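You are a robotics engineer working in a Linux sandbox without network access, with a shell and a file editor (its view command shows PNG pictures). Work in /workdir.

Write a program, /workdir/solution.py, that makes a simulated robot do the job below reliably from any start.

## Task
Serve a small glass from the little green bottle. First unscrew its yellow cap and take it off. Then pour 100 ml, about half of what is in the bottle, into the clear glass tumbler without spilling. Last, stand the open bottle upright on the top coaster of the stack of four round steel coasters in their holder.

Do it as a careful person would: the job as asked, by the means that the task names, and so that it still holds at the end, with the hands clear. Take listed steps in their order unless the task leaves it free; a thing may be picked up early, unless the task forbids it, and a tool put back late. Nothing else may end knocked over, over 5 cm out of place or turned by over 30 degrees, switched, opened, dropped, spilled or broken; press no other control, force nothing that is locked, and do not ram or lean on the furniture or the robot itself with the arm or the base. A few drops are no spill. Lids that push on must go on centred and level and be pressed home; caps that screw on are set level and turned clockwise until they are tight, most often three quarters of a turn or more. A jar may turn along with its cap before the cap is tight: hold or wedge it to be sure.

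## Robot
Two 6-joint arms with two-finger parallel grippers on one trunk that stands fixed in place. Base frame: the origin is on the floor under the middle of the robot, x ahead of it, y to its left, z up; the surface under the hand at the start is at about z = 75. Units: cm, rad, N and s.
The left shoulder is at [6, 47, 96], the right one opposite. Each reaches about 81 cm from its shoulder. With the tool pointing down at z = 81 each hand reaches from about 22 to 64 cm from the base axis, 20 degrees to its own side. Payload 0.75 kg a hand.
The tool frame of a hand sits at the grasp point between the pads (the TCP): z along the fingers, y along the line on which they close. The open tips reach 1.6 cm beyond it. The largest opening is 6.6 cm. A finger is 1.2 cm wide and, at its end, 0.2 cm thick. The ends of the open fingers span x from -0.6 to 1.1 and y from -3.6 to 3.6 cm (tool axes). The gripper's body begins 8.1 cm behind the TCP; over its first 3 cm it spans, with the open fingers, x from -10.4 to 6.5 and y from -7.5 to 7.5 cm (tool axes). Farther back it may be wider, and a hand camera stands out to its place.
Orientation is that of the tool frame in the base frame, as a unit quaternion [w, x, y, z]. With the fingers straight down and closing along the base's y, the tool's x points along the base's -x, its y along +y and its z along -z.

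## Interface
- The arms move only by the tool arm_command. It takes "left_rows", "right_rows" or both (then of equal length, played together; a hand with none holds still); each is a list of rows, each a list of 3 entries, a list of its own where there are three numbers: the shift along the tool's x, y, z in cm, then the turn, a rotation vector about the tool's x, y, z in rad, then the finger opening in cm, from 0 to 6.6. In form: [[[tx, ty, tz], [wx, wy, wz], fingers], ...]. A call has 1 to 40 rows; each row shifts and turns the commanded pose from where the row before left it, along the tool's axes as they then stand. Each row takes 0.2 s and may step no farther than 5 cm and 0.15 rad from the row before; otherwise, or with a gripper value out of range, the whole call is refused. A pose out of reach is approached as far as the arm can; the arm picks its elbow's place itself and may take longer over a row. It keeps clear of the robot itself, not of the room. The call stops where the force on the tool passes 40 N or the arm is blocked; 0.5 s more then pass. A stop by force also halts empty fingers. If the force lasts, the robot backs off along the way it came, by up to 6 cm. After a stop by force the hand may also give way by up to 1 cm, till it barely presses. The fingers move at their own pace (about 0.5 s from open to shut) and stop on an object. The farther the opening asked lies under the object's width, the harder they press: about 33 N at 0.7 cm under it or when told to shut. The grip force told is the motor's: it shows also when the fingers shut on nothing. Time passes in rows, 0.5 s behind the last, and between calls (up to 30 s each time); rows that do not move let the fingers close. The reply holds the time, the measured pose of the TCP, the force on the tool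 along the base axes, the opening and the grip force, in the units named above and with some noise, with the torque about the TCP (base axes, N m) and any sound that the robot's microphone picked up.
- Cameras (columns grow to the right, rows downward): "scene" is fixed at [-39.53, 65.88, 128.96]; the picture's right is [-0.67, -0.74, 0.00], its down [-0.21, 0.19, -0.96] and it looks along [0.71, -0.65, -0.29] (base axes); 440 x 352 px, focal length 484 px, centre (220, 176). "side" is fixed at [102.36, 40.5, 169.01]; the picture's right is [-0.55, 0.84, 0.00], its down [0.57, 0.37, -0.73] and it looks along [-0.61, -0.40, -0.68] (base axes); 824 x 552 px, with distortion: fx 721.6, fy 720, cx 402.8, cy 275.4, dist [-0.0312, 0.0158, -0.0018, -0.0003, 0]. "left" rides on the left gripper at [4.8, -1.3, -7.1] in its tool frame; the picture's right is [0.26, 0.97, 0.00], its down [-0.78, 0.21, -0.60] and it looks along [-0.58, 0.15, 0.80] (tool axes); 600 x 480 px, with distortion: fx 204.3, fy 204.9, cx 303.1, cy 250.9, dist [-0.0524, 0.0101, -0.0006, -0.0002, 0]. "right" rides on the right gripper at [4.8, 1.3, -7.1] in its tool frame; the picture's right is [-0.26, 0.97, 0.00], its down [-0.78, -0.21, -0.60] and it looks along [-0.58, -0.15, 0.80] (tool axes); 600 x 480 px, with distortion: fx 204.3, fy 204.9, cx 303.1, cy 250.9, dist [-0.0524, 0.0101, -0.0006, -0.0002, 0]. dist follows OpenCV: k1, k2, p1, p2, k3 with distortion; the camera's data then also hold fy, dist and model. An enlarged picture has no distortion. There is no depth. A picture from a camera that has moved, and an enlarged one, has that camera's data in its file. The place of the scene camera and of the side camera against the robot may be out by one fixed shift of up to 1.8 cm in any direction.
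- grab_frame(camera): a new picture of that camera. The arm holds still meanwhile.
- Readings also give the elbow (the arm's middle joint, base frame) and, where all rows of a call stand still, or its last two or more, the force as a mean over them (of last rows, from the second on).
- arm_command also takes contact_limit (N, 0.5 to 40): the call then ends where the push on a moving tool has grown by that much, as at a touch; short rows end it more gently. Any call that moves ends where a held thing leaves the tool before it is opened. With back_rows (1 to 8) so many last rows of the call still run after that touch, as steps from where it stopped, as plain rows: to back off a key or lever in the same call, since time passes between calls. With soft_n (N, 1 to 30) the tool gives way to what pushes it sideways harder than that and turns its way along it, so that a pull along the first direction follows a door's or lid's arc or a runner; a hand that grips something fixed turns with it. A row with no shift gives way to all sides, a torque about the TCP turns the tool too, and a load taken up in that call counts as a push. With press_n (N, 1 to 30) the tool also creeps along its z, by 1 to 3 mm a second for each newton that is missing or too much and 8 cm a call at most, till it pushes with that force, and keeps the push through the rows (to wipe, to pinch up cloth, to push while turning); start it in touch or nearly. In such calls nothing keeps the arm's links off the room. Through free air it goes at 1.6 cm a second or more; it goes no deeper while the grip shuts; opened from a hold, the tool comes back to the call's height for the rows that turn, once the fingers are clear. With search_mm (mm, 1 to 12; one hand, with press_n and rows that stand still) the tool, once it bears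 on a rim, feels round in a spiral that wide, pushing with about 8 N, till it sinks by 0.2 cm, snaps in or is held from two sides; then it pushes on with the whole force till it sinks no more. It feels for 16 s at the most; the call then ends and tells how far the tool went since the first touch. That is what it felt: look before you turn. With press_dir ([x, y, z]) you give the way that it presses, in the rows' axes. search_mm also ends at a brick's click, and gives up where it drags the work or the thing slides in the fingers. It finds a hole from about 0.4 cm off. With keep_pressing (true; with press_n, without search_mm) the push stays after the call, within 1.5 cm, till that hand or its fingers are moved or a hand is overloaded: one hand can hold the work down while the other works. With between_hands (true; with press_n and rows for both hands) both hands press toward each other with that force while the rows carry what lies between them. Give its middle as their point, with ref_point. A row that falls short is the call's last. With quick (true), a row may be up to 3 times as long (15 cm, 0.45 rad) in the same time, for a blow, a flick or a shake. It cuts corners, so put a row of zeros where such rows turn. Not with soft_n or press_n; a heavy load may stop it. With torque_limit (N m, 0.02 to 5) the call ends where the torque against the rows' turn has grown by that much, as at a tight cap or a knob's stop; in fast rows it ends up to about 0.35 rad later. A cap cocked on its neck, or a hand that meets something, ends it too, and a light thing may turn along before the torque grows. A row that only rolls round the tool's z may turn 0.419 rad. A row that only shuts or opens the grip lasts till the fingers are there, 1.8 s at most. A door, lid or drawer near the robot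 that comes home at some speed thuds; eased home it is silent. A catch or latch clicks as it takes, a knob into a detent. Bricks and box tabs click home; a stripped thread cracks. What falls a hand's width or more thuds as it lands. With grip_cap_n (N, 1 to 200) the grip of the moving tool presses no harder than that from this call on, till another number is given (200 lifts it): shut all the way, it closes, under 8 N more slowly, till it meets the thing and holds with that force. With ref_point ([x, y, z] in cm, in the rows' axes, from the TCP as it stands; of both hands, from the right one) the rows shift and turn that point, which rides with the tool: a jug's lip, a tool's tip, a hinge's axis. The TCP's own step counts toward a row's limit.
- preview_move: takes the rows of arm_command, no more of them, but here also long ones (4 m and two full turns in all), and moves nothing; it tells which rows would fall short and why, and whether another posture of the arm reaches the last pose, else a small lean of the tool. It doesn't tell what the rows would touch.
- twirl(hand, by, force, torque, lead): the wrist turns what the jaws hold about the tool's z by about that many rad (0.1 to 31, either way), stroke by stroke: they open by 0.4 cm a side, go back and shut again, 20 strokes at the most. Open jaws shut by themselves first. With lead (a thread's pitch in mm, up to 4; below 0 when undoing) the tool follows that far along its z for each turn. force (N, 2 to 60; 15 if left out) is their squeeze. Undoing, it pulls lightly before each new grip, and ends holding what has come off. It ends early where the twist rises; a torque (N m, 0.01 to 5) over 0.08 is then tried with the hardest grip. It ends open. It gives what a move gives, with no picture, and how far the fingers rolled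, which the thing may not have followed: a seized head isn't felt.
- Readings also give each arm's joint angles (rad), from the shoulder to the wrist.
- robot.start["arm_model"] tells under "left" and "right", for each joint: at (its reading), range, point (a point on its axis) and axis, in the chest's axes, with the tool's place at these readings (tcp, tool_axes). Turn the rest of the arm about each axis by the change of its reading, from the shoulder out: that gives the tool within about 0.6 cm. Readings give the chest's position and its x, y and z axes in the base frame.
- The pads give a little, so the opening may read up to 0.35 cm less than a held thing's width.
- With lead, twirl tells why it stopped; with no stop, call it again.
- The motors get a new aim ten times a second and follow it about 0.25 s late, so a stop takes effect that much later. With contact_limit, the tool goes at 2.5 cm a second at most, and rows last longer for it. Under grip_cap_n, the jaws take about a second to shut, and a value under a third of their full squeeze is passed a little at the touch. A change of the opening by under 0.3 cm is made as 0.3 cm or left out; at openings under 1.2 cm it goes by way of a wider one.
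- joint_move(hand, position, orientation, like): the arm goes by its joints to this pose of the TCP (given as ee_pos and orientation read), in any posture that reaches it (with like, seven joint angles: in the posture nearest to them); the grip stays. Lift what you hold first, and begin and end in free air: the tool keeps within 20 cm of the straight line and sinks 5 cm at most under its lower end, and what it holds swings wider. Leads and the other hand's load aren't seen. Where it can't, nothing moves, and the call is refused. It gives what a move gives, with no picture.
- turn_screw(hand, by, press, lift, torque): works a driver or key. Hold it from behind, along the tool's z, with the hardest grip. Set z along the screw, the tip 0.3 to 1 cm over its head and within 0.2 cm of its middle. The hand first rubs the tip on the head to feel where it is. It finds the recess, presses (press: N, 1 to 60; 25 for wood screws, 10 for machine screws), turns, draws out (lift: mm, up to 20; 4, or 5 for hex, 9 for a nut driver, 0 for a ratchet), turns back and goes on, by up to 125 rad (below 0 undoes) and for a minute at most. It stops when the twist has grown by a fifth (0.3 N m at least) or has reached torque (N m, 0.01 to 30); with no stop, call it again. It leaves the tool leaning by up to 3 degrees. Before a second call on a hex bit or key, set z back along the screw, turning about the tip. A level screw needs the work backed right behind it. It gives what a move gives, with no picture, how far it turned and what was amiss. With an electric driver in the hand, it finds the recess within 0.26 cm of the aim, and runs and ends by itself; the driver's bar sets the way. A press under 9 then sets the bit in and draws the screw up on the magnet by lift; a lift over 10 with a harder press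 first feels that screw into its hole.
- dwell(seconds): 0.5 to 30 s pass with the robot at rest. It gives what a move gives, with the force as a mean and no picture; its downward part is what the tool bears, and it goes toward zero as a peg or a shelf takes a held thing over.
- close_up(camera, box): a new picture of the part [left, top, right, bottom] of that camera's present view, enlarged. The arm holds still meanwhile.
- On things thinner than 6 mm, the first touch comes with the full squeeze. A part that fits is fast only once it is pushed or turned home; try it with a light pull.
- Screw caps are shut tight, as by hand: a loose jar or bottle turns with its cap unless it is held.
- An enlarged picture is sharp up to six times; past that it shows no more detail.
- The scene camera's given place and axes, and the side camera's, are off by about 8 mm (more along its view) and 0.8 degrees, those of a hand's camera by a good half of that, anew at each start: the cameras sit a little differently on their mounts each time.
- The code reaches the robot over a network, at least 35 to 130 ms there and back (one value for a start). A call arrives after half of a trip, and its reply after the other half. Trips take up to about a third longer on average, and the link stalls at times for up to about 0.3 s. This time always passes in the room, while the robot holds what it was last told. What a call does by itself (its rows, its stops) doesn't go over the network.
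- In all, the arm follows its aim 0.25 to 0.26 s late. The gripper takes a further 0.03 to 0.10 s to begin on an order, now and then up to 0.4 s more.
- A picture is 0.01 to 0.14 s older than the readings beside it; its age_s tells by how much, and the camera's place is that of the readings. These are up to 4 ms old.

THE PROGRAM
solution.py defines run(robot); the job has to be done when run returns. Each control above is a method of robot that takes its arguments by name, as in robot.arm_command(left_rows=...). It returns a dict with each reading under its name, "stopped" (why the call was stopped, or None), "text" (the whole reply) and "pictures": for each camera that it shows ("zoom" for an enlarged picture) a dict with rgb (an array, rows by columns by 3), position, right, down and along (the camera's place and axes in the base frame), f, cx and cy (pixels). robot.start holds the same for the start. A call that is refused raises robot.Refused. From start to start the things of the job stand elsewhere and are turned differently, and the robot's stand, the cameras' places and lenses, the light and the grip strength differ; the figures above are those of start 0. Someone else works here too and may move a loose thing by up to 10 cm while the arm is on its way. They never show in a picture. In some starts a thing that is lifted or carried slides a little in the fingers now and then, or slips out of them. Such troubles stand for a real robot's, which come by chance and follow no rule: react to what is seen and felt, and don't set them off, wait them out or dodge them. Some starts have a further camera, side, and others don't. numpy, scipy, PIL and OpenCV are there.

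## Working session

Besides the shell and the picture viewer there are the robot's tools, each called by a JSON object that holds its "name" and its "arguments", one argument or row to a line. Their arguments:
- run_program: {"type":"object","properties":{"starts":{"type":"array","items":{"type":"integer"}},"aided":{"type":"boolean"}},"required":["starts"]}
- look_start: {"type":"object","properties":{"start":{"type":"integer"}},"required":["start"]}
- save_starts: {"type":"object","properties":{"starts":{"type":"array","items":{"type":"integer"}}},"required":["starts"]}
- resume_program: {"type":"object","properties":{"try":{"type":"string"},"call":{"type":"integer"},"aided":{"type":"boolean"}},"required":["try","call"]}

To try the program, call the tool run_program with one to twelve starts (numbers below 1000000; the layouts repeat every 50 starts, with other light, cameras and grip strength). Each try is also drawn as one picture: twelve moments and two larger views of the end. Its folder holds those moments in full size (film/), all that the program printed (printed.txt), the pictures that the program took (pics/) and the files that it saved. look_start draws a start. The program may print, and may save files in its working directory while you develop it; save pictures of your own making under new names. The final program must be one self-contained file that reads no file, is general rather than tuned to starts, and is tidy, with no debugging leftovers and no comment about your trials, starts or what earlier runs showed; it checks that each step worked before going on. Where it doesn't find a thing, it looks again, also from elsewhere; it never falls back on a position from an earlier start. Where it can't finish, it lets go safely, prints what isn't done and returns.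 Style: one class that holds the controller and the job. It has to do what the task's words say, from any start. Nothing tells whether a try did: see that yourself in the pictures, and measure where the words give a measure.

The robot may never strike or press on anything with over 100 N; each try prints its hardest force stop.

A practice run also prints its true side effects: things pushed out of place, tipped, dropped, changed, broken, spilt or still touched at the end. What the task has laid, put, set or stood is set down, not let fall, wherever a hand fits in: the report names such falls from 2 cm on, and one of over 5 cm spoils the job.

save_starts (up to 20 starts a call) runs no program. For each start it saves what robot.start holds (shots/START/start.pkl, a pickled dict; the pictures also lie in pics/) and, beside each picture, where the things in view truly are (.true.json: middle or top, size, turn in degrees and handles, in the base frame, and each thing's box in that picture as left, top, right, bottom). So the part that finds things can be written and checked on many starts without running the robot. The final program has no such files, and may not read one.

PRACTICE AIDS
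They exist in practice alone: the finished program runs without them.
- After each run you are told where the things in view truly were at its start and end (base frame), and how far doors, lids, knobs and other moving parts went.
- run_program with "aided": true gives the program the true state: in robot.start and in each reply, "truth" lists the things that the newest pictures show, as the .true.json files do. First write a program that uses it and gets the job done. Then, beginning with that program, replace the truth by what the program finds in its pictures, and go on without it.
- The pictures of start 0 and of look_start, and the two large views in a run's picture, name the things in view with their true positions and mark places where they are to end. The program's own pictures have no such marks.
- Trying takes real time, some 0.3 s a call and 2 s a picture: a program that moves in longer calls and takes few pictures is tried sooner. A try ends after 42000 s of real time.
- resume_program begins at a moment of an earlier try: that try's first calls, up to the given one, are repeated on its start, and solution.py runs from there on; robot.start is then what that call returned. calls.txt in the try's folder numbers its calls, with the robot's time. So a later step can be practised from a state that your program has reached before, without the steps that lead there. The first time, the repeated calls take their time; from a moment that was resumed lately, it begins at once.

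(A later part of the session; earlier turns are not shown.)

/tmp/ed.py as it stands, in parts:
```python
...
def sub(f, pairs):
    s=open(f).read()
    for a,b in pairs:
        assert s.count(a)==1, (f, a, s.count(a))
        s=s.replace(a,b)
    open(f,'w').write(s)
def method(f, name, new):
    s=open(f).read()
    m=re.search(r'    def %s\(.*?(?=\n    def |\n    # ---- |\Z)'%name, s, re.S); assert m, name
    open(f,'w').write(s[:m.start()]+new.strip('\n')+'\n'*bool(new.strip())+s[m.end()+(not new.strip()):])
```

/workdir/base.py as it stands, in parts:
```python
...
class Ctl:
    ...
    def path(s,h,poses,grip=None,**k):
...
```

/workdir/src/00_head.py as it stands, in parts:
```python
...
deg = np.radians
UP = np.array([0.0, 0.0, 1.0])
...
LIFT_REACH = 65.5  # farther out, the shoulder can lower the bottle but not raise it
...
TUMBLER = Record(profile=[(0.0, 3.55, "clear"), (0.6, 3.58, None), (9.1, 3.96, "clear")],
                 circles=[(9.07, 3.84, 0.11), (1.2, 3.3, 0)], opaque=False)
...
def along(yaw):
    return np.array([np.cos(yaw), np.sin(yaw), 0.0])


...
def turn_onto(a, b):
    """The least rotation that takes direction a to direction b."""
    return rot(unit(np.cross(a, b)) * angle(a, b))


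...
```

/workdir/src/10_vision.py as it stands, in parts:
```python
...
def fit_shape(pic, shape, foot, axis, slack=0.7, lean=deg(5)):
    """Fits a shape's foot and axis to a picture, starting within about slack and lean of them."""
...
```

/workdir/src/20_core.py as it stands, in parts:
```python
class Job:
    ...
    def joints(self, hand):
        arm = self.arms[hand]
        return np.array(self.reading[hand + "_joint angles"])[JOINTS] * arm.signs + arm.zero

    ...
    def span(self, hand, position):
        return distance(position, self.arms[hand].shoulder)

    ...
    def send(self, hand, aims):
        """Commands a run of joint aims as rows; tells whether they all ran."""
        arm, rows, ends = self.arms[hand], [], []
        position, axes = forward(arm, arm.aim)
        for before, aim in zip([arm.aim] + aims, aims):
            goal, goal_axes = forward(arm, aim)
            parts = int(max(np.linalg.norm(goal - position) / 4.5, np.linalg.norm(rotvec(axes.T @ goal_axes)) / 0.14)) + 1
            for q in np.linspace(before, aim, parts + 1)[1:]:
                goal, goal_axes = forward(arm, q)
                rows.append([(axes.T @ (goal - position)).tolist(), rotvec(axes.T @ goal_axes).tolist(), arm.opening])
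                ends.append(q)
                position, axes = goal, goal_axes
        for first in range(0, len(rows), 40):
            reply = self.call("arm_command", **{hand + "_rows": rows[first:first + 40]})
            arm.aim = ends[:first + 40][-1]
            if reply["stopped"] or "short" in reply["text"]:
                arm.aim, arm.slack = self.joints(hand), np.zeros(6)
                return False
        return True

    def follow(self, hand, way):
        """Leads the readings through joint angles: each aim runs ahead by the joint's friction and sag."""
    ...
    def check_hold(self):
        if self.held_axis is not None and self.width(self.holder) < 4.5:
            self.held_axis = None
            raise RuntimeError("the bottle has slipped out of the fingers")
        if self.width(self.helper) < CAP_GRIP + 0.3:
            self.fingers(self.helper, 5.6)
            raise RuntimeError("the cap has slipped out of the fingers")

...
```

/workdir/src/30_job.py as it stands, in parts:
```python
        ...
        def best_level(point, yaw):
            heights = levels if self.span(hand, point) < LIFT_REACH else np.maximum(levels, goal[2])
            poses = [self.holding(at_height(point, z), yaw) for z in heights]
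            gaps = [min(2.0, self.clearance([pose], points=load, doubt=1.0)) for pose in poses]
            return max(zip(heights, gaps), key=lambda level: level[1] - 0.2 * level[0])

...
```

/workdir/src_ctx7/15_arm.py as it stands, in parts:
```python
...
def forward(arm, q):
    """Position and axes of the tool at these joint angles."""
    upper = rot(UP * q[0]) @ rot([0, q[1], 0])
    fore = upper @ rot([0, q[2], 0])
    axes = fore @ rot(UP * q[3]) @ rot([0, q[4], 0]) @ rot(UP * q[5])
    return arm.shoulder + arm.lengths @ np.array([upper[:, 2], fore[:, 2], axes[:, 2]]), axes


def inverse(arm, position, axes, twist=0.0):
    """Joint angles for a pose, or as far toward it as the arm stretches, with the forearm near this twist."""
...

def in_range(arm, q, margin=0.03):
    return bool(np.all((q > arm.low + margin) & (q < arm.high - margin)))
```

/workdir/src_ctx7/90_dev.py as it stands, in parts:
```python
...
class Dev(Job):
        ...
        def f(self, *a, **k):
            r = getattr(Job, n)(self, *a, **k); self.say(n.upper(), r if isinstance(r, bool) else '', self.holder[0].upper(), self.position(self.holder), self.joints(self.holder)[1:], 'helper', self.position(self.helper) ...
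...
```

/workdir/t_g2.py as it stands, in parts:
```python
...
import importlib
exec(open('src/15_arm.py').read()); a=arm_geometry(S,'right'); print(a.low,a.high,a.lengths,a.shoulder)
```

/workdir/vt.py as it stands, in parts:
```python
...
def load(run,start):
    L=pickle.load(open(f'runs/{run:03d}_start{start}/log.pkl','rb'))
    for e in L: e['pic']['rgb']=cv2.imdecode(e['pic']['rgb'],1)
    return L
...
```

```bash
cd /workdir && cat > /tmp/chk2.py <<'E'
import pickle,glob,sys,numpy as np,re
np.set_printoptions(suppress=True,precision=1,linewidth=200)
sys.path.insert(0,'.')
import solution
out=[]
for d in sorted(glob.glob('runs/02[3-6]_start*')):
    L=pickle.load(open(d+'/log.pkl','rb'))
    st=[float(re.match(r'\[(\S+)',l)[1]) for l in open(d+'/notes.txt') if 'STOP' in l and 'force on' in l]
    for b,a in zip(L,L[1:]):
        if a['tag']!='grip': continue
        h=a['hand']; sh=np.array([6,47*(1 if h=='left' else -1)])
        s0,s1=(np.linalg.norm(e['pose'][h][0][:2]-sh) for e in (b,a)); dz=a['pose'][h][0][2]-b['pose'][h][0][2]
        dq=a['q'][h][1]-b['q'][h][1]
        if dq<-0.015 and max(s0,s1)>60: out.append((round(s1,1),round(s0,1),round(dz,1),round(dq,3),h[0],d[5:],round(b['t']),round(a['t']-b['t'],1),sum(b['t']<t<=a['t'] for t in st)))
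for o in sorted(out): print(*o)
E
python3 /tmp/chk2.py; cat t_plan.py | head -70
```

```text
46.1 61.9 -0.2 -0.286 l 024_start4 208 5.8 0
47.1 65.5 0.2 -0.386 l 025_start14 220 7.7 0
47.6 63.3 0.1 -0.278 l 025_start16 257 5.4 0
47.7 63.3 0.7 -0.277 l 023_start7 88 3.9 0
48.0 60.2 -0.9 -0.153 l 026_start29 142 3.6 0
48.1 62.4 0.7 -0.267 l 025_start10 212 5.3 0
48.2 65.5 0.4 -0.37 l 025_start18 220 7.3 0
48.2 65.5 0.5 -0.356 l 023_start15 216 6.7 0
48.4 61.3 0.4 -0.208 l 025_start22 113 3.5 0
48.6 65.6 -0.6 -0.34 l 023_start2 326 6.6 0
48.7 60.6 0.4 -0.196 l 023_start15 106 3.2 0
48.7 63.1 0.8 -0.265 l 025_start21 88 3.9 0
48.7 65.6 1.0 -0.375 l 026_start26 235 8.0 0
49.0 61.0 0.7 -0.207 l 025_start17 114 3.3 0
49.2 61.1 0.6 -0.206 l 025_start24 101 3.2 0
49.3 61.0 1.0 -0.215 l 026_start26 111 3.3 0
49.5 61.8 0.3 -0.215 l 025_start18 105 3.5 0
49.5 65.4 0.7 -0.333 l 025_start24 215 6.9 0
49.6 62.6 0.9 -0.241 l 024_start11 91 3.5 0
49.8 62.0 0.5 -0.214 l 025_start14 99 3.2 0
49.8 64.2 0.7 -0.265 l 026_start27 127 3.8 0
50.0 65.3 -0.2 -0.3 l 025_start22 240 5.9 0
50.3 61.8 0.4 -0.198 r 024_start8 109 3.4 0
50.3 62.5 0.9 -0.229 r 026_start28 111 3.4 0
50.3 62.8 0.9 -0.229 r 026_start23 111 3.7 0
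50.4 61.6 0.4 -0.183 r 025_start20 109 3.3 0
50.5 61.0 0.5 -0.164 l 024_start19 377 3.2 0
50.5 62.3 1.1 -0.221 r 026_start3 106 3.4 0
50.5 73.0 -2.0 -0.59 l 026_start28 230 18.4 0
50.6 63.3 0.4 -0.225 r 024_start12 164 3.5 0
50.6 65.6 0.7 -0.286 l 024_start19 86 3.8 0
50.7 62.5 0.5 -0.218 r 026_start1 100 3.3 0
50.9 65.2 0.4 -0.3 l 026_start27 244 7.3 0
51.0 62.7 -0.2 -0.2 r 024_start13 106 3.1 0
51.0 63.4 0.8 -0.235 r 024_start6 102 3.6 0
51.0 65.5 0.3 -0.299 l 025_start17 243 5.8 0
51.1 65.5 0.2 -0.314 l 024_start11 217 7.7 0
51.2 60.8 0.3 -0.189 l 026_start23 270 3.2 0
51.3 60.6 0.1 -0.168 l 024_start12 335 3.2 0
51.4 63.9 0.4 -0.232 l 023_start2 213 3.4 0
51.4 65.7 -0.4 -0.286 l 024_start6 236 7.8 0
51.6 63.5 1.0 -0.227 r 026_start25 103 3.3 0
51.6 63.8 0.6 -0.229 r 026_start9 103 3.4 0
51.9 65.7 1.0 -0.312 l 023_start0 213 7.9 0
52.3 65.6 2.2 -0.32 l 026_start29 269 9.2 0
52.6 65.5 0.3 -0.286 l 025_start21 210 7.9 0
52.8 65.6 0.0 -0.246 l 024_start5 233 4.9 0
52.9 65.4 0.6 -0.284 l 023_start7 186 7.7 0
54.4 65.4 -0.7 -0.221 r 026_start3 231 4.6 0
54.9 65.3 -0.1 -0.213 r 024_start12 289 3.9 0
54.9 65.5 1.1 -0.25 r 026_start1 217 4.5 0
55.0 65.5 -0.1 -0.209 r 025_start20 220 4.1 0
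55.8 64.2 0.2 -0.178 r 024_start13 221 4.0 0
55.8 65.5 0.3 -0.208 r 024_start8 227 4.0 0
55.9 63.6 -0.7 -0.14 r 026_start25 204 3.7 0
56.6 61.4 -0.3 -0.09 l 026_start9 276 2.6 0
57.1 60.1 0.4 -0.066 l 026_start1 261 2.1 0
57.3 60.5 -0.6 -0.08 l 023_start0 50 5.0 0
57.4 64.0 1.1 -0.156 l 025_start10 40 4.1 0
58.8 61.1 -0.2 -0.038 l 025_start20 263 2.1 0
59.8 60.2 1.4 -0.018 l 024_start4 147 3.0 0
59.9 60.0 1.4 -0.04 l 024_start13 261 1.8 0
60.0 61.3 0.1 -0.023 l 024_start13 259 2.3 0
60.1 60.4 1.9 -0.058 l 026_start1 259 1.8 0
60.6 60.6 1.8 -0.045 l 024_start12 333 1.7 0
60.6 61.0 0.8 -0.019 l 024_start12 331 2.4 0
60.6 61.2 0.1 -0.03 l 023_start0 45 2.1 0
60.8 60.9 1.7 -0.04 l 026_start23 268 1.8 0
60.9 61.0 0.6 -0.016 l 026_start23 266 2.4 0
61.0 61.1 1.2 -0.039 l 024_start12 329 1.7 0
61.0 61.4 1.2 -0.041 l 026_start23 264 1.7 0
61.1 61.2 1.7 -0.051 l 025_start20 260 2.9 0
61.3 61.4 1.6 -0.047 l 024_start13 257 2.4 0
62.4 62.7 1.9 -0.056 l 025_start10 210 1.9 0
62.5 62.7 2.2 -0.028 l 025_start16 195 2.3 0
62.5 65.3 0.1 -0.075 r 024_start19 343 3.8 0
62.7 62.6 1.4 -0.033 l 025_start16 193 2.2 0
62.7 65.5 -0.4 -0.064 l 025_start10 208 2.3 0
62.8 63.6 0.2 -0.021 r 024_start13 102 1.7 0
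62.8 63.6 1.7 -0.054 r 024_start12 49 1.6 0
63.1 65.3 0.9 -0.077 r 024_start19 212 6.6 0
63.3 63.3 0.7 -0.019 l 026_start27 173 1.6 0
63.6 61.1 4.4 -0.064 r 024_start13 96 5.4 0
63.6 63.7 0.6 -0.026 r 024_start12 43 6.1 0
63.7 64.0 1.6 -0.023 l 026_start27 177 3.4 0
63.8 63.8 3.8 -0.089 r 024_start19 158 2.6 0
63.9 64.1 2.9 -0.047 r 026_start25 136 2.3 0
64.1 63.8 4.7 -0.105 r 026_start25 134 2.7 0
64.1 63.9 4.5 -0.101 r 024_start13 135 2.8 0
64.2 64.1 1.4 -0.03 l 024_start11 139 2.7 0
64.2 64.2 4.3 -0.098 r 026_start3 152 4.3 1
64.4 64.2 1.6 -0.031 l 026_start26 149 2.4 0
64.4 65.5 -0.4 -0.017 r 024_start13 216 1.6 0
64.6 64.6 1.0 -0.024 l 023_start7 117 1.6 0
64.7 64.6 4.4 -0.105 r 024_start8 139 4.3 1
64.8 64.6 1.8 -0.033 l 025_start21 136 2.5 0
64.8 64.9 3.0 -0.075 l 024_start6 165 1.9 0
64.8 65.0 1.5 -0.037 l 023_start0 141 1.7 0
65.0 64.7 4.5 -0.095 r 024_start12 195 4.3 1
65.0 64.7 5.0 -0.105 l 023_start2 255 2.9 0
65.0 65.2 2.0 -0.05 l 025_start10 133 2.5 0
65.0 65.2 3.3 -0.082 l 026_start28 176 3.9 1
65.1 64.8 4.8 -0.103 r 026_start9 136 4.3 1
65.2 64.4 -1.4 -0.026 l 026_start27 237 6.6 0
65.2 65.1 4.5 -0.099 r 025_start20 141 2.7 0
65.2 65.1 4.9 -0.11 l 023_start15 140 2.7 0
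65.2 65.1 4.9 -0.106 r 026_start1 133 6.9 3
65.2 65.2 1.1 -0.025 l 025_start17 161 2.5 0
65.2 65.2 1.2 -0.033 l 025_start22 160 2.4 0
65.2 65.4 2.5 -0.04 l 024_start5 169 2.4 0
65.2 65.4 3.2 -0.079 r 024_start19 259 2.6 0
65.3 65.2 4.5 -0.096 l 025_start18 140 2.2 0
65.3 65.3 1.0 -0.026 l 025_start24 141 2.2 0
65.3 68.3 -4.5 -0.038 r 024_start12 274 15.2 0
65.3 69.5 -3.2 -0.11 l 025_start22 229 11.6 0
65.3 70.8 -4.9 -0.091 r 024_start19 326 17.1 0
65.3 71.3 -5.3 -0.118 r 024_start19 193 19.3 0
65.4 65.1 1.8 -0.03 l 025_start14 144 2.4 0
65.4 65.3 1.6 -0.031 l 024_start5 166 2.7 0
65.4 67.0 -1.0 -0.074 l 023_start7 177 9.5 0
65.4 71.4 -1.8 -0.194 l 025_start24 204 11.1 0
65.5 66.4 -0.7 -0.067 l 025_start21 200 10.3 0
65.5 66.8 -1.0 -0.073 l 025_start18 210 9.6 0
65.5 67.5 -4.3 -0.021 r 025_start20 205 15.1 0
65.5 68.0 -0.9 -0.101 l 025_start14 210 10.0 0
65.5 68.1 -1.0 -0.103 l 024_start11 207 10.3 0
65.5 68.7 -2.3 -0.094 l 025_start17 233 10.2 0
65.5 69.0 -5.1 -0.044 l 025_start10 197 10.4 0
65.5 69.6 -1.3 -0.143 r 024_start13 200 16.3 0
65.5 71.6 -2.0 -0.194 l 023_start15 205 11.5 0
65.5 72.0 -5.0 -0.129 r 024_start8 210 17.5 0
65.6 67.4 -1.3 -0.071 l 026_start29 256 13.2 0
65.6 68.1 -0.8 -0.112 l 023_start2 314 11.6 0
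65.6 71.7 -2.8 -0.175 l 026_start26 223 11.9 0
65.7 67.3 -0.9 -0.092 l 024_start6 227 9.7 0
65.7 71.0 -1.7 -0.171 l 023_start0 202 11.0 0
import glob, pickle, json, sys, traceback
exec(''.join(open(f).read() for f in sorted(glob.glob('src/[0-7]*.py'))))
np.set_printoptions(suppress=True,linewidth=200,precision=1)
def truth(s):
    T={}
    for f in glob.glob(f'/workdir/shots/{s}/pics/*.true.json'):
        j=json.load(open(f)); j=j if isinstance(j,list) else j.get('things',j)
        for t in j: T[t['name']]=t
    return T
def body(arm,q):
    up=rot(UP*q[0])@rot([0,q[1],0]); fo=up@rot([0,q[2],0]); e=arm.shoulder+arm.lengths[0]*up[:,2]; w=e+arm.lengths[1]*fo[:,2]; p,R=forward(arm,q)
    return np.vstack([p+HAND@R.T]+[e+(w-e)*t+d for t in np.linspace(0,1,8) for d in 2.5*np.r_[np.eye(3),-np.eye(3)]])
class Mock(Job):
    def __init__(s,start,T,rng):
        s.q={}; s.w={'left':6.6,'right':6.6}; super().__init__(Record(start=start)); s.T=T; s.ev=[]; s.tag=''; s.min={}; s.rng=rng; s.rows=0; s.high=0
        for h,a in s.arms.items(): s.q[h]=Job.joints(s,h); a.lens={'position':np.array([4.8,-1.3*SIDE[h],-7.1])}
        s.real={n:np.r_[T[k]['centre'][:2],75] for n,k in (('bottle','smoothie bottle'),('tumbler','tumbler'),('coasters','coaster holder'))}
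    def joints(s,h): return s.q[h] if h in s.q else Job.joints(s,h)
    def pose(s,h): return forward(s.arms[h],s.q[h])
    def width(s,h): return s.w[h]
    def low(s,k,v):
        if v<s.min.get(k,(99,))[0]: s.min[k]=(round(v,1),s.tag)
    def follow(s,h,way):
        arm=s.arms[h]; s.rows+=len(way)+3
        for q in way:
            if s.held_axis is not None and h==s.holder and q[1]<s.q[h][1]-1e-3:
                tq=30.6*np.sin(q[1])*2.92+30*np.sin(q[1]+q[2])*2.065+23.7*np.hypot(*forward(arm,q)[1][:2,2]); s.low('torque',151.5-tq)
            if s.held_axis is not None and h==s.holder and s.tag=='carry': s.low('upright',-np.degrees(angle(forward(arm,q)[1]@s.held_axis,UP)))
            s.q[h]=q; B=body(arm,q)
            if s.held_axis is not None and h==s.holder:
                p,R=forward(arm,q); a=R@s.held_axis; rg=np.array([along(t) for t in np.arange(0,6.2,0.5)])@turn_onto(UP,a).T
                L=np.vstack([p+(z-s.grip_height)*a+r*rg for z,r in((0.3,2.6),(4,2.83),(8.5,2.83),(11,2.2),(13.2,2),(14.8,1.7))]); s.low('b-tumbler',np.maximum(distance(L,s.real['tumbler'])-4,L[:,2]-84.2).min()); s.low('b-edge',45.7-distance(p,[60,s.real['coasters'][1]+10,0]))
                if 'marble paperweight' in s.T: s.low('b-paper',np.maximum(distance(L,s.T['marble paperweight']['centre'])-6,L[:,2]-82.2).min())
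                if s.tag=='carry' and p[2]>83.2: s.high+=distance(p,s.last)*(1+1j*(p[2]>85.2))
                s.last=p
            if s.tag in('carry','pour','regrip','take_bottle') and s.arms[h].side_on: s.low('twist',1.2-abs(q[3])+1.5)
            if s.tag in('grip_cap','unscrew','put_cap_down','watch','pour'): s.low('elbow',q[2]+0.8)
            O=body(s.arms[OTHER[h]],s.q[OTHER[h]])
            if s.tag not in('grip_cap','unscrew'): s.low('arms',np.linalg.norm(B[:,None]-O,axis=2).min())
            for n,r,top in (('tumbler',4,84.2),('coasters',4.5,78.6)): s.low(n,np.maximum(distance(B,s.real[n])-r,B[:,2]-top).min())
            if s.held_axis is None and s.tag not in ('take_bottle','let_go','regrip') : s.low('bottle',np.maximum(distance(B,s.real['bottle'])-2.8,B[:,2]-90).min())
            if 'marble paperweight' in s.T: s.low('paper',np.maximum(distance(B,s.T['marble paperweight']['centre'])-4,B[:,2]-82.2).min())
            box=np.array([27.2,s.real['coasters'][1]+23.5]); s.low('box',np.maximum(distance(B,np.r_[box,0])-8,B[:,2]-87.8).min()); s.low('tissue',np.maximum(distance(B,np.r_[box,0])-3,B[:,2]-93.5).min())
            s.low('lamp',(73-B[:,0][B[:,1]>5]).min(initial=9))
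            s.low('slab',np.maximum(B[:,0]-15.5,B[:,2]-83.3).min()); s.low('table',(B[:,2]-75).min())
        return True
    def fingers(s,h,o,rows=3): s.w[h]=o if o>4.5 else (5.05 if o>3.5 else 3.88)
    def lower(s,h,depth,give):
        p,R=s.pose(h); z=(76.7 if h==s.helper else 75+s.grip_height+3.1*(distance(p,s.real['coasters'])<3)); s.go(h,(at_height(p,z),R))
        if h==s.holder: s.real['bottle']=at_height(p,75); s.ev.append(f"spot{p[:2]}")
        s.low('edge',45.7-distance(p,[60,s.real['coasters'][1]+10,0]))
    def picture(s,*a): pass
    def close_up(s,*a): pass
    def standing(s,h,name,pics,near=None):
        ax=rot(np.r_[s.rng.normal(size=2)*deg(2),0])@UP if s.tag in('grip_cap','take_bottle','regrip') else UP; p=s.real[name]+np.r_[s.rng.normal(size=2)*0.3,0]
        return [Record(foot=p,axis=ax,place=p,quality=0.6)]
    def compare(s,n,t): s.places[n]=s.real[n]+s.rng.normal(size=3)*0.2; return s.pose(s.holder)[1]@s.held_axis
    def study_grip(s): pass
    def call(s,*a,**k): pass
    def gauge(s,g): s.served=100*hasattr(s,'streamed'); return s.served
    def refit(s,n,f): return f
    def stream(s,g,t):
        for t in (60,95): s.roll_to(deg(t))
        s.streamed=1; return deg(t)
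find_shape=lambda *a,**k:[]
for _n in 'survey regrip take_aside take_bottle stand_at grip_cap unscrew put_cap_down pour stand_on_coasters let_go watch carry'.split():
    def _w(n):
        def f(s,*a,**k):
            old=s.tag; s.tag=n
            if n=='take_bottle': s.ev.append(a[0])
```

```bash
cd /workdir && cat > /tmp/chk3.py <<'E'
import pickle,glob,sys,numpy as np,re
sys.path.insert(0,'.')
import solution
for d in sorted(glob.glob('runs/02[3-6]_start*')):
    L=pickle.load(open(d+'/log.pkl','rb'))
    first={}; msg=[]
    for e in L:
        for n,t in e['truth'].items():
            if n in('lid',): continue
            if n=='smoothie bottle' and e['held'] is not None: first[n]=None
            c=np.array(t['centre'])
            if n not in first: first[n]=c
            elif first[n] is not None and np.linalg.norm(c-first[n])>0.6: msg.append((n,e['t'],first[n],c)); first[n]=c
    if msg: print(d,msg)
E
python3 /tmp/chk3.py; sed -n 70,120p t_plan.py; cat /tmp/ed.py; grep -n "def go" -A22 src/20_core.py; grep -n "def route" -A32 src/*.py | head -50
```

```text
            if n=='take_bottle': s.ev.append(a[0])
            if n=='take_aside': s.ev.append(f'cap{a[0][:2]}')
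            if n=='watch': s.ev.append(s.holder[0]+'-'+a[0][0])
            r=getattr(Job,n)(s,*a,**k); s.tag=old
            if n=='take_aside': s.ev.append(f'aside{s.position(s.holder)[:2]}')
            return r
        return f
    setattr(Mock,_n,_w(_n))
if __name__=='__main__':
  for st in range(30):
    c=Mock(pickle.load(open(f'shots/{st}/start.pkl','rb')),truth(st),np.random.default_rng(st))
    try: c.survey(); c.uncap(); c.put_cap_down(); c.pour(); c.stand_on_coasters(); err=''
    except RuntimeError as e: err=f'ERR {c.tag}: {e}'
    lim={'arms':0.5,'upright':-25,'tumbler':1,'torque':6,'edge':4,'b-edge':4,'b-tumbler':1}
    print(st,f'{c.rows*0.2:.0f}s high{c.high.real:.0f}/{c.high.imag:.0f}',*c.ev,{k:(float(v[0]),v[1]) for k,v in c.min.items() if v[0]<lim.get(k,1.5) and k!='table'},err)
import re
def sub(f, pairs):
    s=open(f).read()
    for a,b in pairs:
        assert s.count(a)==1, (f, a, s.count(a))
        s=s.replace(a,b)
    open(f,'w').write(s)
def method(f, name, new):
    s=open(f).read()
    m=re.search(r'    def %s\(.*?(?=\n    def |\n    # ---- |\Z)'%name, s, re.S); assert m, name
    open(f,'w').write(s[:m.start()]+new.strip('\n')+'\n'*bool(new.strip())+s[m.end()+(not new.strip()):])
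87:    def go(self, hand, *poses, pace=2.5):
88-        """Moves smoothly through the poses at about pace cm a row."""
89-        arm = self.arms[hand]
90-        way = [self.joints(hand)]
91-        for pose in poses:
92-            way.append(inverse(arm, *pose, np.clip(way[-1][3], -1, 1) if arm.side_on else arm.inward))
93-        way = np.array(way)
94-        if not all(in_range(arm, q, -0.01) for q in way[1:]):
95-            raise RuntimeError(f"the {hand} hand cannot reach {np.round(poses[-1][0])}")
96-        places = np.array([forward(arm, q)[0] for q in way])
97-        effort = np.maximum(np.linalg.norm(np.diff(places, axis=0), axis=1), 25 * np.abs(np.diff(way, axis=0)).max(1))
98-        effort = np.r_[0, np.cumsum(effort + 1e-6)]
99-        share = np.linspace(0, 1, int(1.25 * effort[-1] / pace) + 2)[1:]
100-        share -= 0.5 * np.sin(2 * np.pi * share) / (2 * np.pi)
101-        way = np.column_stack([np.interp(share * effort[-1], effort, column) for column in way.T])
102-        for _ in range(4):
103-            arrived = self.follow(hand, way)
104-            self.check_hold()
105-            if arrived:
106-                return
107-            way = way[np.argmin(np.linalg.norm(way - self.joints(hand), axis=1)):]
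108-        raise RuntimeError(f"the {hand} arm is blocked")
109-
src/30_job.py:166:    def route(self, goal, yaw):
src/30_job.py-167-        """Level stretches of poses to a goal, along the curve on which the bottle can stay lowest."""
src/30_job.py-168-        hand, (position, axes) = self.holder, self.pose(self.holder)
src/30_job.py-169-        load = np.vstack([HAND] + [ring(self.held_axis, 2.8) - depth * self.held_axis for depth in (self.grip_height, 0)])
src/30_job.py-170-        levels = self.floor + self.grip_height + np.array(list(vars(LIFTS).values()))
src/30_job.py-171-        share = np.linspace(0, 1, 15)
src/30_job.py-172-        yaws = np.interp(share, (0, 1), (heading(axes[:, 2]), yaw))
src/30_job.py-173-        sideways = np.outer(np.sin(np.pi * share), unit(np.cross(goal - position, UP)))
src/30_job.py-174-
src/30_job.py-175-        def best_level(point, yaw):
src/30_job.py-176-            heights = levels if self.span(hand, point) < LIFT_REACH else np.maximum(levels, goal[2])
src/30_job.py-177-            poses = [self.holding(at_height(point, z), yaw) for z in heights]
src/30_job.py-178-            gaps = [min(2.0, self.clearance([pose], points=load, doubt=1.0)) for pose in poses]
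src/30_job.py-179-            return max(zip(heights, gaps), key=lambda level: level[1] - 0.2 * level[0])
src/30_job.py-180-
src/30_job.py-181-        options = []
src/30_job.py-182-        for bow in (0, -4, 4, -8, 8):
src/30_job.py-183-            points = np.linspace(position, goal, len(share)) + bow * sideways
src/30_job.py-184-            heights, gaps = np.transpose([best_level(*step) for step in zip(points, yaws)])
src/30_job.py-185-            heights = np.r_[np.maximum(heights[1:], heights[:-1]), goal[2]]
src/30_job.py-186-            heights = np.minimum(np.maximum.accumulate(heights), np.maximum.accumulate(heights[::-1])[::-1])[:-1]
src/30_job.py-187-            strain = max(LIFT_REACH, self.span(hand, points).max())
src/30_job.py-188-            options.append((heights.mean() - 2 * gaps.min() + 0.02 * abs(bow) + 2 * strain, points, heights))
src/30_job.py-189-        _, points, heights = min(options, key=lambda option: option[0])
src/30_job.py-190-        stretches = []
src/30_job.py-191-        for z, steps in groupby(range(len(heights)), key=heights.item):
src/30_job.py-192-            steps = list(steps)
src/30_job.py-193-            stretches.append([self.holding(at_height(points[k], z), yaws[k]) for k in steps + [steps[-1] + 1]])
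src/30_job.py-194-        return stretches + [[self.holding(goal, yaw)]]
src/30_job.py-195-
src/30_job.py-196-    # ---- Handling the bottle
src/30_job.py-197-
src/30_job.py-198-    def take_bottle(self, hand):
```

```bash
cd /workdir && cp -r src src_ctx8 && python3 t_plan.py > /tmp/plan_old.txt 2>&1; cat > /tmp/e1.py <<'E'
import sys; sys.path.insert(0,'/tmp')
from ed import *
method('src/20_core.py','go','''
    def go(self, hand, *poses, pace=2.5):
        """Moves smoothly through the poses at about pace cm a row."""
        arm = self.arms[hand]
        way = [self.joints(hand)]
        for pose in poses:
            way.append(inverse(arm, *pose, np.clip(way[-1][3], -1, 1) if arm.side_on else arm.inward))
        if not all(in_range(arm, q, -0.01) for q in way[1:]):
            raise RuntimeError(f"the {hand} hand cannot reach {np.round(poses[-1][0])}")
        for _ in range(5):
            way = glide(arm, way, pace)
            arrived = self.follow(hand, way)
            self.check_hold()
            if arrived:
                return
            way = [self.joints(hand), *way[np.argmin(np.linalg.norm(way - self.joints(hand), axis=1)):]]
        raise RuntimeError(f"the {hand} arm is blocked")
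''')
sub('src/20_core.py',[('''            if reply["stopped"] or "short" in reply["text"]:
''','''            astray = np.abs(self.joints(hand) - arm.aim).max() > 1
            if reply["stopped"] or "short" in reply["text"] or astray:
''')])
s=open('src/15_arm.py').read()
s=s.replace('''def in_range(''','''def glide(arm, waypoints, pace):
    """Joint angles, row by row, that lead through the waypoints and start and end gently."""
    way = waypoints[:1]
    for before, q in zip(waypoints, waypoints[1:]):
        if before[4] * q[4] < 0:  # untwisted, the wrist passes through straight without flipping over
            straight = before + (q - before) * before[4] / (before[4] - q[4])
            way.append(np.r_[straight[:3], 0, 0, straight[3] + straight[5]])
        way.append(q)
    steps = np.linalg.norm(np.diff([forward(arm, q)[0] for q in way], axis=0), axis=1)
    effort = np.r_[0, np.cumsum(np.maximum(steps, 25 * np.abs(np.diff(way, axis=0)).max(1)) + 1e-6)]
    share = np.linspace(0, 1, int(1.25 * effort[-1] / pace) + 2)[1:]
    share -= 0.5 * np.sin(2 * np.pi * share) / (2 * np.pi)
    return np.column_stack([np.interp(share * effort[-1], effort, column) for column in np.transpose(way)])


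def in_range(''')
open('src/15_arm.py','w').write(s)
sub('src/30_job.py',[('''        def best_level(point, yaw):
            heights = levels if self.span(hand, point) < LIFT_REACH else np.maximum(levels, goal[2])
''','''        def best_level(point, yaw, least_span_ahead):
            heights = levels if least_span_ahead < LIFT_REACH - 3 else np.maximum(levels, goal[2])
'''),('''            heights, gaps = np.transpose([best_level(*step) for step in zip(points, yaws)])
''','''            spans = self.span(hand, points)
            heights, gaps = np.transpose(list(map(best_level, points, yaws, np.minimum.accumulate(spans[::-1])[::-1])))
'''),('''            strain = max(LIFT_REACH, self.span(hand, points).max())
''','''            strain = max(LIFT_REACH, spans.max())
''')])
E
python3 /tmp/e1.py && python3 t_plan.py > /tmp/plan_new.txt 2>&1; paste -d'\n' /tmp/plan_old.txt /tmp/plan_new.txt | cut -c1-260
```

```text
0 123s high66/23 left spot[33.3 -4.1] cap[33.3 -4.1] aside[30.3  9.4] l-t l-c spot[45.7 13.9] {'coasters': (1.3, 'take_bottle'), 'twist': (1.4, 'carry'), 'torque': (1.7, 'carry'), 'upright': (-28.0, 'carry'), 'b-edge': (-3.5, 'pour')} 
0 123s high66/27 left spot[33.3 -4.1] cap[33.3 -4.1] aside[30.3  9.4] l-t l-c spot[45.7 13.9] {'coasters': (1.3, 'take_bottle'), 'twist': (1.4, 'carry'), 'torque': (1.7, 'carry'), 'upright': (-28.0, 'carry'), 'b-edge': (-3.5, 'pour')} 
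1 141s high24/18 right spot[37.6  6.3] cap[37.6  6.3] aside[31.6 -4.2] r-t spot[48.3  0.3] left l-c spot[45.5 19. ] {'torque': (3.8, 'pour'), 'b-edge': (2.1, 'carry')} 
1 142s high27/21 right spot[37.6  6.3] cap[37.6  6.3] aside[31.6 -4.2] r-t spot[48.3  0.3] left l-c spot[45.5 19. ] {'torque': (3.8, 'pour'), 'b-edge': (2.1, 'carry')} 
2 118s high18/18 left spot[37.5 -6. ] cap[37.5 -6. ] aside[31.5  4.5] l-t l-c spot[45.7 18.8] {'torque': (5.9, 'carry'), 'elbow': (1.4, 'watch')} 
2 119s high22/21 left spot[37.5 -6. ] cap[37.5 -6. ] aside[31.5  4.5] l-t l-c spot[45.7 18.8] {'torque': (5.9, 'carry'), 'elbow': (1.4, 'watch')} 
3 137s high18/12 right spot[37.4  6.3] cap[37.4  6.3] aside[31.4 -4.2] r-t spot[35.5 -1.3] left l-c spot[45.7 14. ] {} 
3 138s high21/15 right spot[37.4  6.3] cap[37.4  6.3] aside[31.4 -4.2] r-t spot[35.5 -1.3] left l-c spot[45.7 14. ] {} 
4 97s high41/32 left cap[34.2 -3.4] aside[31.2 10.1] l-t l-c spot[46.2 18.8] {} 
4 98s high41/32 left cap[34.2 -3.4] aside[31.2 10.1] l-t l-c spot[46.2 18.8] {} 
5 115s high14/13 left spot[37.3 -5.5] cap[37.3 -5.5] aside[31.3  5. ] l-t l-c spot[45.7 18.8] {'coasters': (0.8, 'take_bottle')} 
5 115s high17/17 left spot[37.3 -5.5] cap[37.3 -5.5] aside[31.3  5. ] l-t l-c spot[45.7 18.8] {'coasters': (0.8, 'take_bottle')} 
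6 139s high50/20 right spot[37.7  6.8] cap[37.7  6.8] aside[31.7 -3.7] r-t spot[36.1 -0.8] left l-c spot[45.7 13.8] {} 
6 140s high50/22 right spot[37.7  6.8] cap[37.7  6.8] aside[31.7 -3.7] r-t spot[36.1 -0.8] left l-c spot[45.7 13.8] {} 
7 107s high47/14 left cap[35.  -4.8] aside[30.5  7.2] l-t l-c spot[46.1 13.9] {'b-edge': (3.5, 'carry')} 
7 107s high47/18 left cap[35.  -4.8] aside[30.5  7.2] l-t l-c spot[46.1 13.9] {'b-edge': (3.5, 'carry')} 
8 147s high29/24 right spot[37.3  6.2] cap[37.3  6.2] aside[31.3 -4.3] r-t spot[34.6 -2.8] left l-c spot[46.  14.1] {'twist': (1.3, 'carry'), 'torque': (5.8, 'carry'), 'upright': (-29.0, 'carry')} 
8 147s high31/26 right spot[37.3  6.2] cap[37.3  6.2] aside[31.3 -4.3] r-t spot[34.6 -2.8] left l-c spot[46.  14.1] {'twist': (1.3, 'carry'), 'torque': (5.8, 'carry'), 'upright': (-29.0, 'carry')} 
9 141s high32/24 right spot[37.9  6.1] cap[37.9  6.1] aside[31.9 -4.4] r-t spot[33.5 -0.2] left l-c spot[46.  13.8] {'torque': (3.3, 'carry')} 
9 142s high35/27 right spot[37.9  6.1] cap[37.9  6.1] aside[31.9 -4.4] r-t spot[33.5 -0.2] left l-c spot[46.  13.8] {'torque': (3.3, 'carry')} 
10 118s high62/20 left spot[32.9 -3.7] cap[32.9 -3.7] aside[32.9 11.3] l-t l-c spot[45.7 14. ] {'torque': (3.1, 'carry'), 'b-edge': (-3.6, 'pour')} 
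10 119s high62/25 left spot[32.9 -3.7] cap[32.9 -3.7] aside[32.9 11.3] l-t l-c spot[45.7 14. ] {'torque': (3.1, 'carry'), 'b-edge': (-3.6, 'pour')} 
11 118s high45/18 left spot[36.4 -5.5] cap[36.4 -5.5] aside[30.4  5. ] l-t l-c spot[46.4 13.7] {'torque': (3.2, 'pour')} 
11 119s high46/22 left spot[36.4 -5.5] cap[36.4 -5.5] aside[30.4  5. ] l-t l-c spot[46.4 13.7] {'torque': (3.2, 'pour')} 
12 139s high23/17 right spot[37.9  6.7] cap[37.9  6.7] aside[31.9 -3.8] r-t spot[36.2 -2.5] left l-c spot[45.7 14.2] {'torque': (3.3, 'pour')} 
12 140s high26/20 right spot[37.9  6.7] cap[37.9  6.7] aside[31.9 -3.8] r-t spot[36.2 -2.5] left l-c spot[45.7 14.2] {'torque': (3.3, 'pour')} 
13 148s high28/21 right spot[38.6  7.4] cap[38.6  7.4] aside[32.6 -3.1] r-t spot[35.4 -1.4] left l-c spot[46.3 13.7] {'twist': (1.4, 'carry'), 'upright': (-27.0, 'carry'), 'b-edge': (3.4, 'carry')} 
13 149s high31/24 right spot[38.6  7.4] cap[38.6  7.4] aside[32.6 -3.1] r-t spot[35.4 -1.4] left l-c spot[46.3 13.7] {'twist': (1.4, 'carry'), 'upright': (-27.0, 'carry'), 'b-edge': (3.4, 'carry')} 
14 114s high53/19 left spot[37.4 -5.9] cap[37.4 -5.9] aside[31.4  4.6] l-t l-c spot[46.1 19.2] {'b-edge': (0.3, 'pour')} 
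14 115s high53/22 left spot[37.4 -5.9] cap[37.4 -5.9] aside[31.4  4.6] l-t l-c spot[46.1 19.2] {'b-edge': (0.3, 'pour')} 
15 129s high26/26 left spot[36.1 -5. ] cap[36.1 -5. ] aside[30.1  5.5] l-t l-c spot[46.1 19. ] {'twist': (1.4, 'carry'), 'torque': (-0.6, 'carry'), 'upright': (-29.0, 'carry')} 
15 130s high28/28 left spot[36.1 -5. ] cap[36.1 -5. ] aside[30.1  5.5] l-t l-c spot[46.1 19. ] {'twist': (1.4, 'carry'), 'torque': (-0.6, 'carry'), 'upright': (-29.0, 'carry')} 
16 116s high37/28 left spot[36.4 -5.2] cap[36.4 -5.2] aside[30.4  5.3] l-t l-c spot[45.6 19.3] {} 
16 116s high37/28 left spot[36.4 -5.2] cap[36.4 -5.2] aside[30.4  5.3] l-t l-c spot[45.6 19.3] {} 
17 124s high50/19 left spot[35.9 -4.8] cap[35.9 -4.8] aside[31.4  7.2] l-t l-c spot[46.3 18.8] {'b-edge': (2.9, 'pour')} 
17 125s high50/22 left spot[35.9 -4.8] cap[35.9 -4.8] aside[31.4  7.2] l-t l-c spot[46.3 18.8] {'b-edge': (2.9, 'pour')} 
18 113s high14/14 left spot[37.6 -5.8] cap[37.6 -5.8] aside[31.6  4.7] l-t l-c spot[46.1 18.8] {} 
18 114s high18/17 left spot[37.6 -5.8] cap[37.6 -5.8] aside[31.6  4.7] l-t l-c spot[46.1 18.8] {} 
19 146s high26/25 right spot[38.4  6.4] cap[38.4  6.4] aside[32.4 -4.1] r-t spot[36.8 -2.7] left l-c spot[45.9 13.7] {'torque': (-0.3, 'pour'), 'upright': (-28.0, 'carry')} 
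19 146s high29/28 right spot[38.4  6.4] cap[38.4  6.4] aside[32.4 -4.1] r-t spot[36.8 -2.7] left l-c spot[45.9 13.7] {'torque': (-0.3, 'pour'), 'upright': (-28.0, 'carry')} 
20 142s high36/18 right spot[37.5  6.5] cap[37.5  6.5] aside[31.5 -4. ] r-t spot[35.8 -0.9] left l-c spot[46.  18.8] {'torque': (4.4, 'pour'), 'b-edge': (2.1, 'carry'), 'elbow': (1.4, 'watch')} 
20 142s high39/21 right spot[37.5  6.5] cap[37.5  6.5] aside[31.5 -4. ] r-t spot[35.8 -0.9] left l-c spot[46.  18.8] {'torque': (4.4, 'pour'), 'b-edge': (2.1, 'carry'), 'elbow': (1.4, 'watch')} 
21 120s high47/16 left cap[36.  -5.3] aside[30.   5.2] l-t l-c spot[46.  14.1] {'b-edge': (2.5, 'carry')} 
21 120s high47/19 left cap[36.  -5.3] aside[30.   5.2] l-t l-c spot[46.  14.1] {'b-edge': (2.5, 'carry')} 
22 131s high47/24 left spot[37.1 -6.5] cap[37.1 -6.5] aside[31.1  4. ] l-t l-c spot[45.9 14.1] {'twist': (1.4, 'pour'), 'b-edge': (1.7, 'carry')} 
22 132s high47/27 left spot[37.1 -6.5] cap[37.1 -6.5] aside[31.1  4. ] l-t l-c spot[45.9 14.1] {'twist': (1.4, 'pour'), 'b-edge': (1.7, 'carry')} 
23 133s high26/13 right spot[37.7  7.2] cap[37.7  7.2] aside[31.7 -3.3] r-t spot[36.4 -0.3] left l-c spot[45.8 13.8] {} 
23 134s high26/13 right spot[37.7  7.2] cap[37.7  7.2] aside[31.7 -3.3] r-t spot[36.4 -0.3] left l-c spot[45.8 13.8] {} 
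24 166s high12/10 left spot[38.9 -6.7] cap[38.9 -6.7] aside[32.9  3.8] spot[37.4  2.3] right r-t spot[36.1  2.1] left l-c spot[46.  19.1] {'coasters': (1.0, 'take_bottle'), 'b-edge': (3.6, 'carry')} 
24 168s high15/13 left spot[38.9 -6.7] cap[38.9 -6.7] aside[32.9  3.8] spot[37.4  2.3] right r-t spot[36.1  2.1] left l-c spot[46.  19.1] {'coasters': (1.0, 'take_bottle'), 'b-edge': (3.6, 'carry')} 
25 134s high16/11 right spot[38.3  7.4] cap[38.3  7.4] aside[32.3 -3.1] r-t spot[36.7 -1.4] left l-c spot[46.1 13.9] {} 
25 136s high18/14 right spot[38.3  7.4] cap[38.3  7.4] aside[32.3 -3.1] r-t spot[36.7 -1.4] left l-c spot[46.1 13.9] {} 
26 137s high33/14 right spot[38.2  6.6] cap[38.2  6.6] aside[32.2 -3.9] r-t spot[36.9 -0.9] left l-c spot[46.1 19.1] {'b-edge': (2.6, 'carry')} 
26 138s high36/17 right spot[38.2  6.6] cap[38.2  6.6] aside[32.2 -3.9] r-t spot[36.9 -0.9] left l-c spot[46.1 19.1] {'b-edge': (2.6, 'carry')} 
27 110s high30/23 left cap[36.6 -5.2] aside[30.6  5.3] l-t l-c spot[46.5 14.1] {} 
27 111s high30/25 left cap[36.6 -5.2] aside[30.6  5.3] l-t l-c spot[46.5 14.1] {} 
28 139s high22/16 right spot[38.2  7.5] cap[38.2  7.5] aside[32.2 -3. ] r-t spot[36.3 -1.5] left l-c spot[45.8 14.3] {} 
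28 140s high25/19 right spot[38.2  7.5] cap[38.2  7.5] aside[32.2 -3. ] r-t spot[36.3 -1.5] left l-c spot[45.8 14.3] {} 
29 124s high49/16 left spot[35.4 -4.5] cap[35.4 -4.5] aside[30.9  7.5] l-t l-c spot[46.4 18.9] {'b-edge': (2.9, 'pour')} 
29 124s high46/20 left spot[35.4 -4.5] cap[35.4 -4.5] aside[30.9  7.5] l-t l-c spot[46.4 18.9] {'b-edge': (2.9, 'pour')} 
```

```bash
cd /workdir && cat exp_damp.py; cat > /tmp/chk4.py <<'E'
import pickle,glob,sys,numpy as np,cv2
sys.path.insert(0,'.')
exec(''.join(open(f).read() for f in sorted(glob.glob('src/[0-7]*.py'))))
np.set_printoptions(suppress=True,precision=2,linewidth=200)
from multiprocessing import Pool
def one(d):
    L=pickle.load(open(d+'/log.pkl','rb')); out=[]
    R=[(i,e) for i,e in enumerate(L) if e['tag']=='refit' and 'fits' in e][:3]
    w=[e for e in L[:R[0][0]] if e['tag']=='tumbler' and e.get('fits')][-1]
    qs=[w['fits'][0][1].quality]+[e['fits'][0][1].quality for _,e in R]
    for i,e in R[:1]:
        e=L[i+1]; f=R[0][1]['fits'][0][1]
        pic=dict(w['pic'],rgb=cv2.imdecode(w['pic']['rgb'],1)); f=w['fits'][0][1]
        T=turn_onto(UP,f.axis)
        for r in (1.5,3,5,8):
            out.append([fit_shape(pic,TUMBLER,f.foot+r*T@along(a),f.axis,0.3,deg(1.5)).quality for a in np.arange(0,6.2,0.785)])
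    return d,np.array(qs),np.array(out)
with Pool(4) as p:
    for d,q,o in p.map(one,sorted(glob.glob('runs/02[56]_start*'))): print(d[5:],q,'false max by r',o.max(1),'mean',o.mean(1))
E
python3 /tmp/chk4.py
```

```text
class Damp(Dev):
    def stream(self, glass, tilt):
        self.streamed = True; return tilt + deg(20)
    def gauge(self, glass):
        super().gauge(glass); self.served = 100.0 * hasattr(self, 'streamed')
def run(robot):
    c = Damp(robot)
    try: c.run()
    except Exception: c.say(traceback.format_exc()); print('CRASH')
    finally: c.save()
025_start10 [0.47 0.47 0.47 0.47] false max by r [0.42 0.24 0.23 0.2 ] mean [0.26 0.13 0.12 0.13]
025_start14 [0.39 0.36 0.37 0.38] false max by r [0.36 0.14 0.16 0.12] mean [0.23 0.09 0.07 0.08]
025_start16 [0.43 0.44 0.45 0.45] false max by r [0.43 0.22 0.14 0.14] mean [0.26 0.13 0.1  0.09]
025_start17 [0.44 0.46 0.46 0.46] false max by r [0.41 0.21 0.19 0.19] mean [0.27 0.12 0.09 0.11]
025_start18 [0.44 0.42 0.38 0.32] false max by r [0.44 0.16 0.15 0.15] mean [0.24 0.09 0.09 0.12]
025_start20 [0.53 0.37 0.41 0.41] false max by r [0.43 0.21 0.21 0.18] mean [0.28 0.15 0.13 0.14]
025_start21 [0.45 0.44 0.45 0.44] false max by r [0.44 0.19 0.17 0.16] mean [0.24 0.14 0.13 0.12]
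025_start22 [0.42 0.39 0.36 0.36] false max by r [0.36 0.17 0.17 0.18] mean [0.25 0.1  0.09 0.11]
025_start24 [0.38 0.37 0.37 0.38] false max by r [0.37 0.16 0.13 0.19] mean [0.22 0.1  0.09 0.12]
026_start1 [0.55 0.41 0.49 0.43] false max by r [0.55 0.18 0.21 0.22] mean [0.33 0.14 0.14 0.16]
026_start23 [0.51 0.51 0.52 0.52] false max by r [0.5  0.18 0.16 0.2 ] mean [0.29 0.14 0.11 0.15]
026_start25 [0.57 0.44 0.51 0.46] false max by r [0.57 0.19 0.19 0.23] mean [0.32 0.15 0.14 0.17]
026_start26 [0.41 0.42 0.4  0.42] false max by r [0.39 0.17 0.14 0.22] mean [0.24 0.11 0.09 0.12]
026_start27 [0.47 0.46 0.48 0.48] false max by r [0.47 0.22 0.15 0.16] mean [0.26 0.14 0.11 0.11]
026_start28 [0.47 0.36 0.46 0.46] false max by r [0.36 0.16 0.13 0.14] mean [0.23 0.11 0.1  0.07]
026_start29 [0.42 0.4  0.42 0.35] false max by r [0.38 0.18 0.13 0.19] mean [0.24 0.12 0.1  0.12]
026_start3 [0.5  0.49 0.49 0.47] false max by r [0.49 0.22 0.17 0.21] mean [0.27 0.15 0.13 0.14]
026_start9 [0.53 0.49 0.49 0.5 ] false max by r [0.52 0.21 0.2  0.23] mean [0.3  0.17 0.15 0.16]
```

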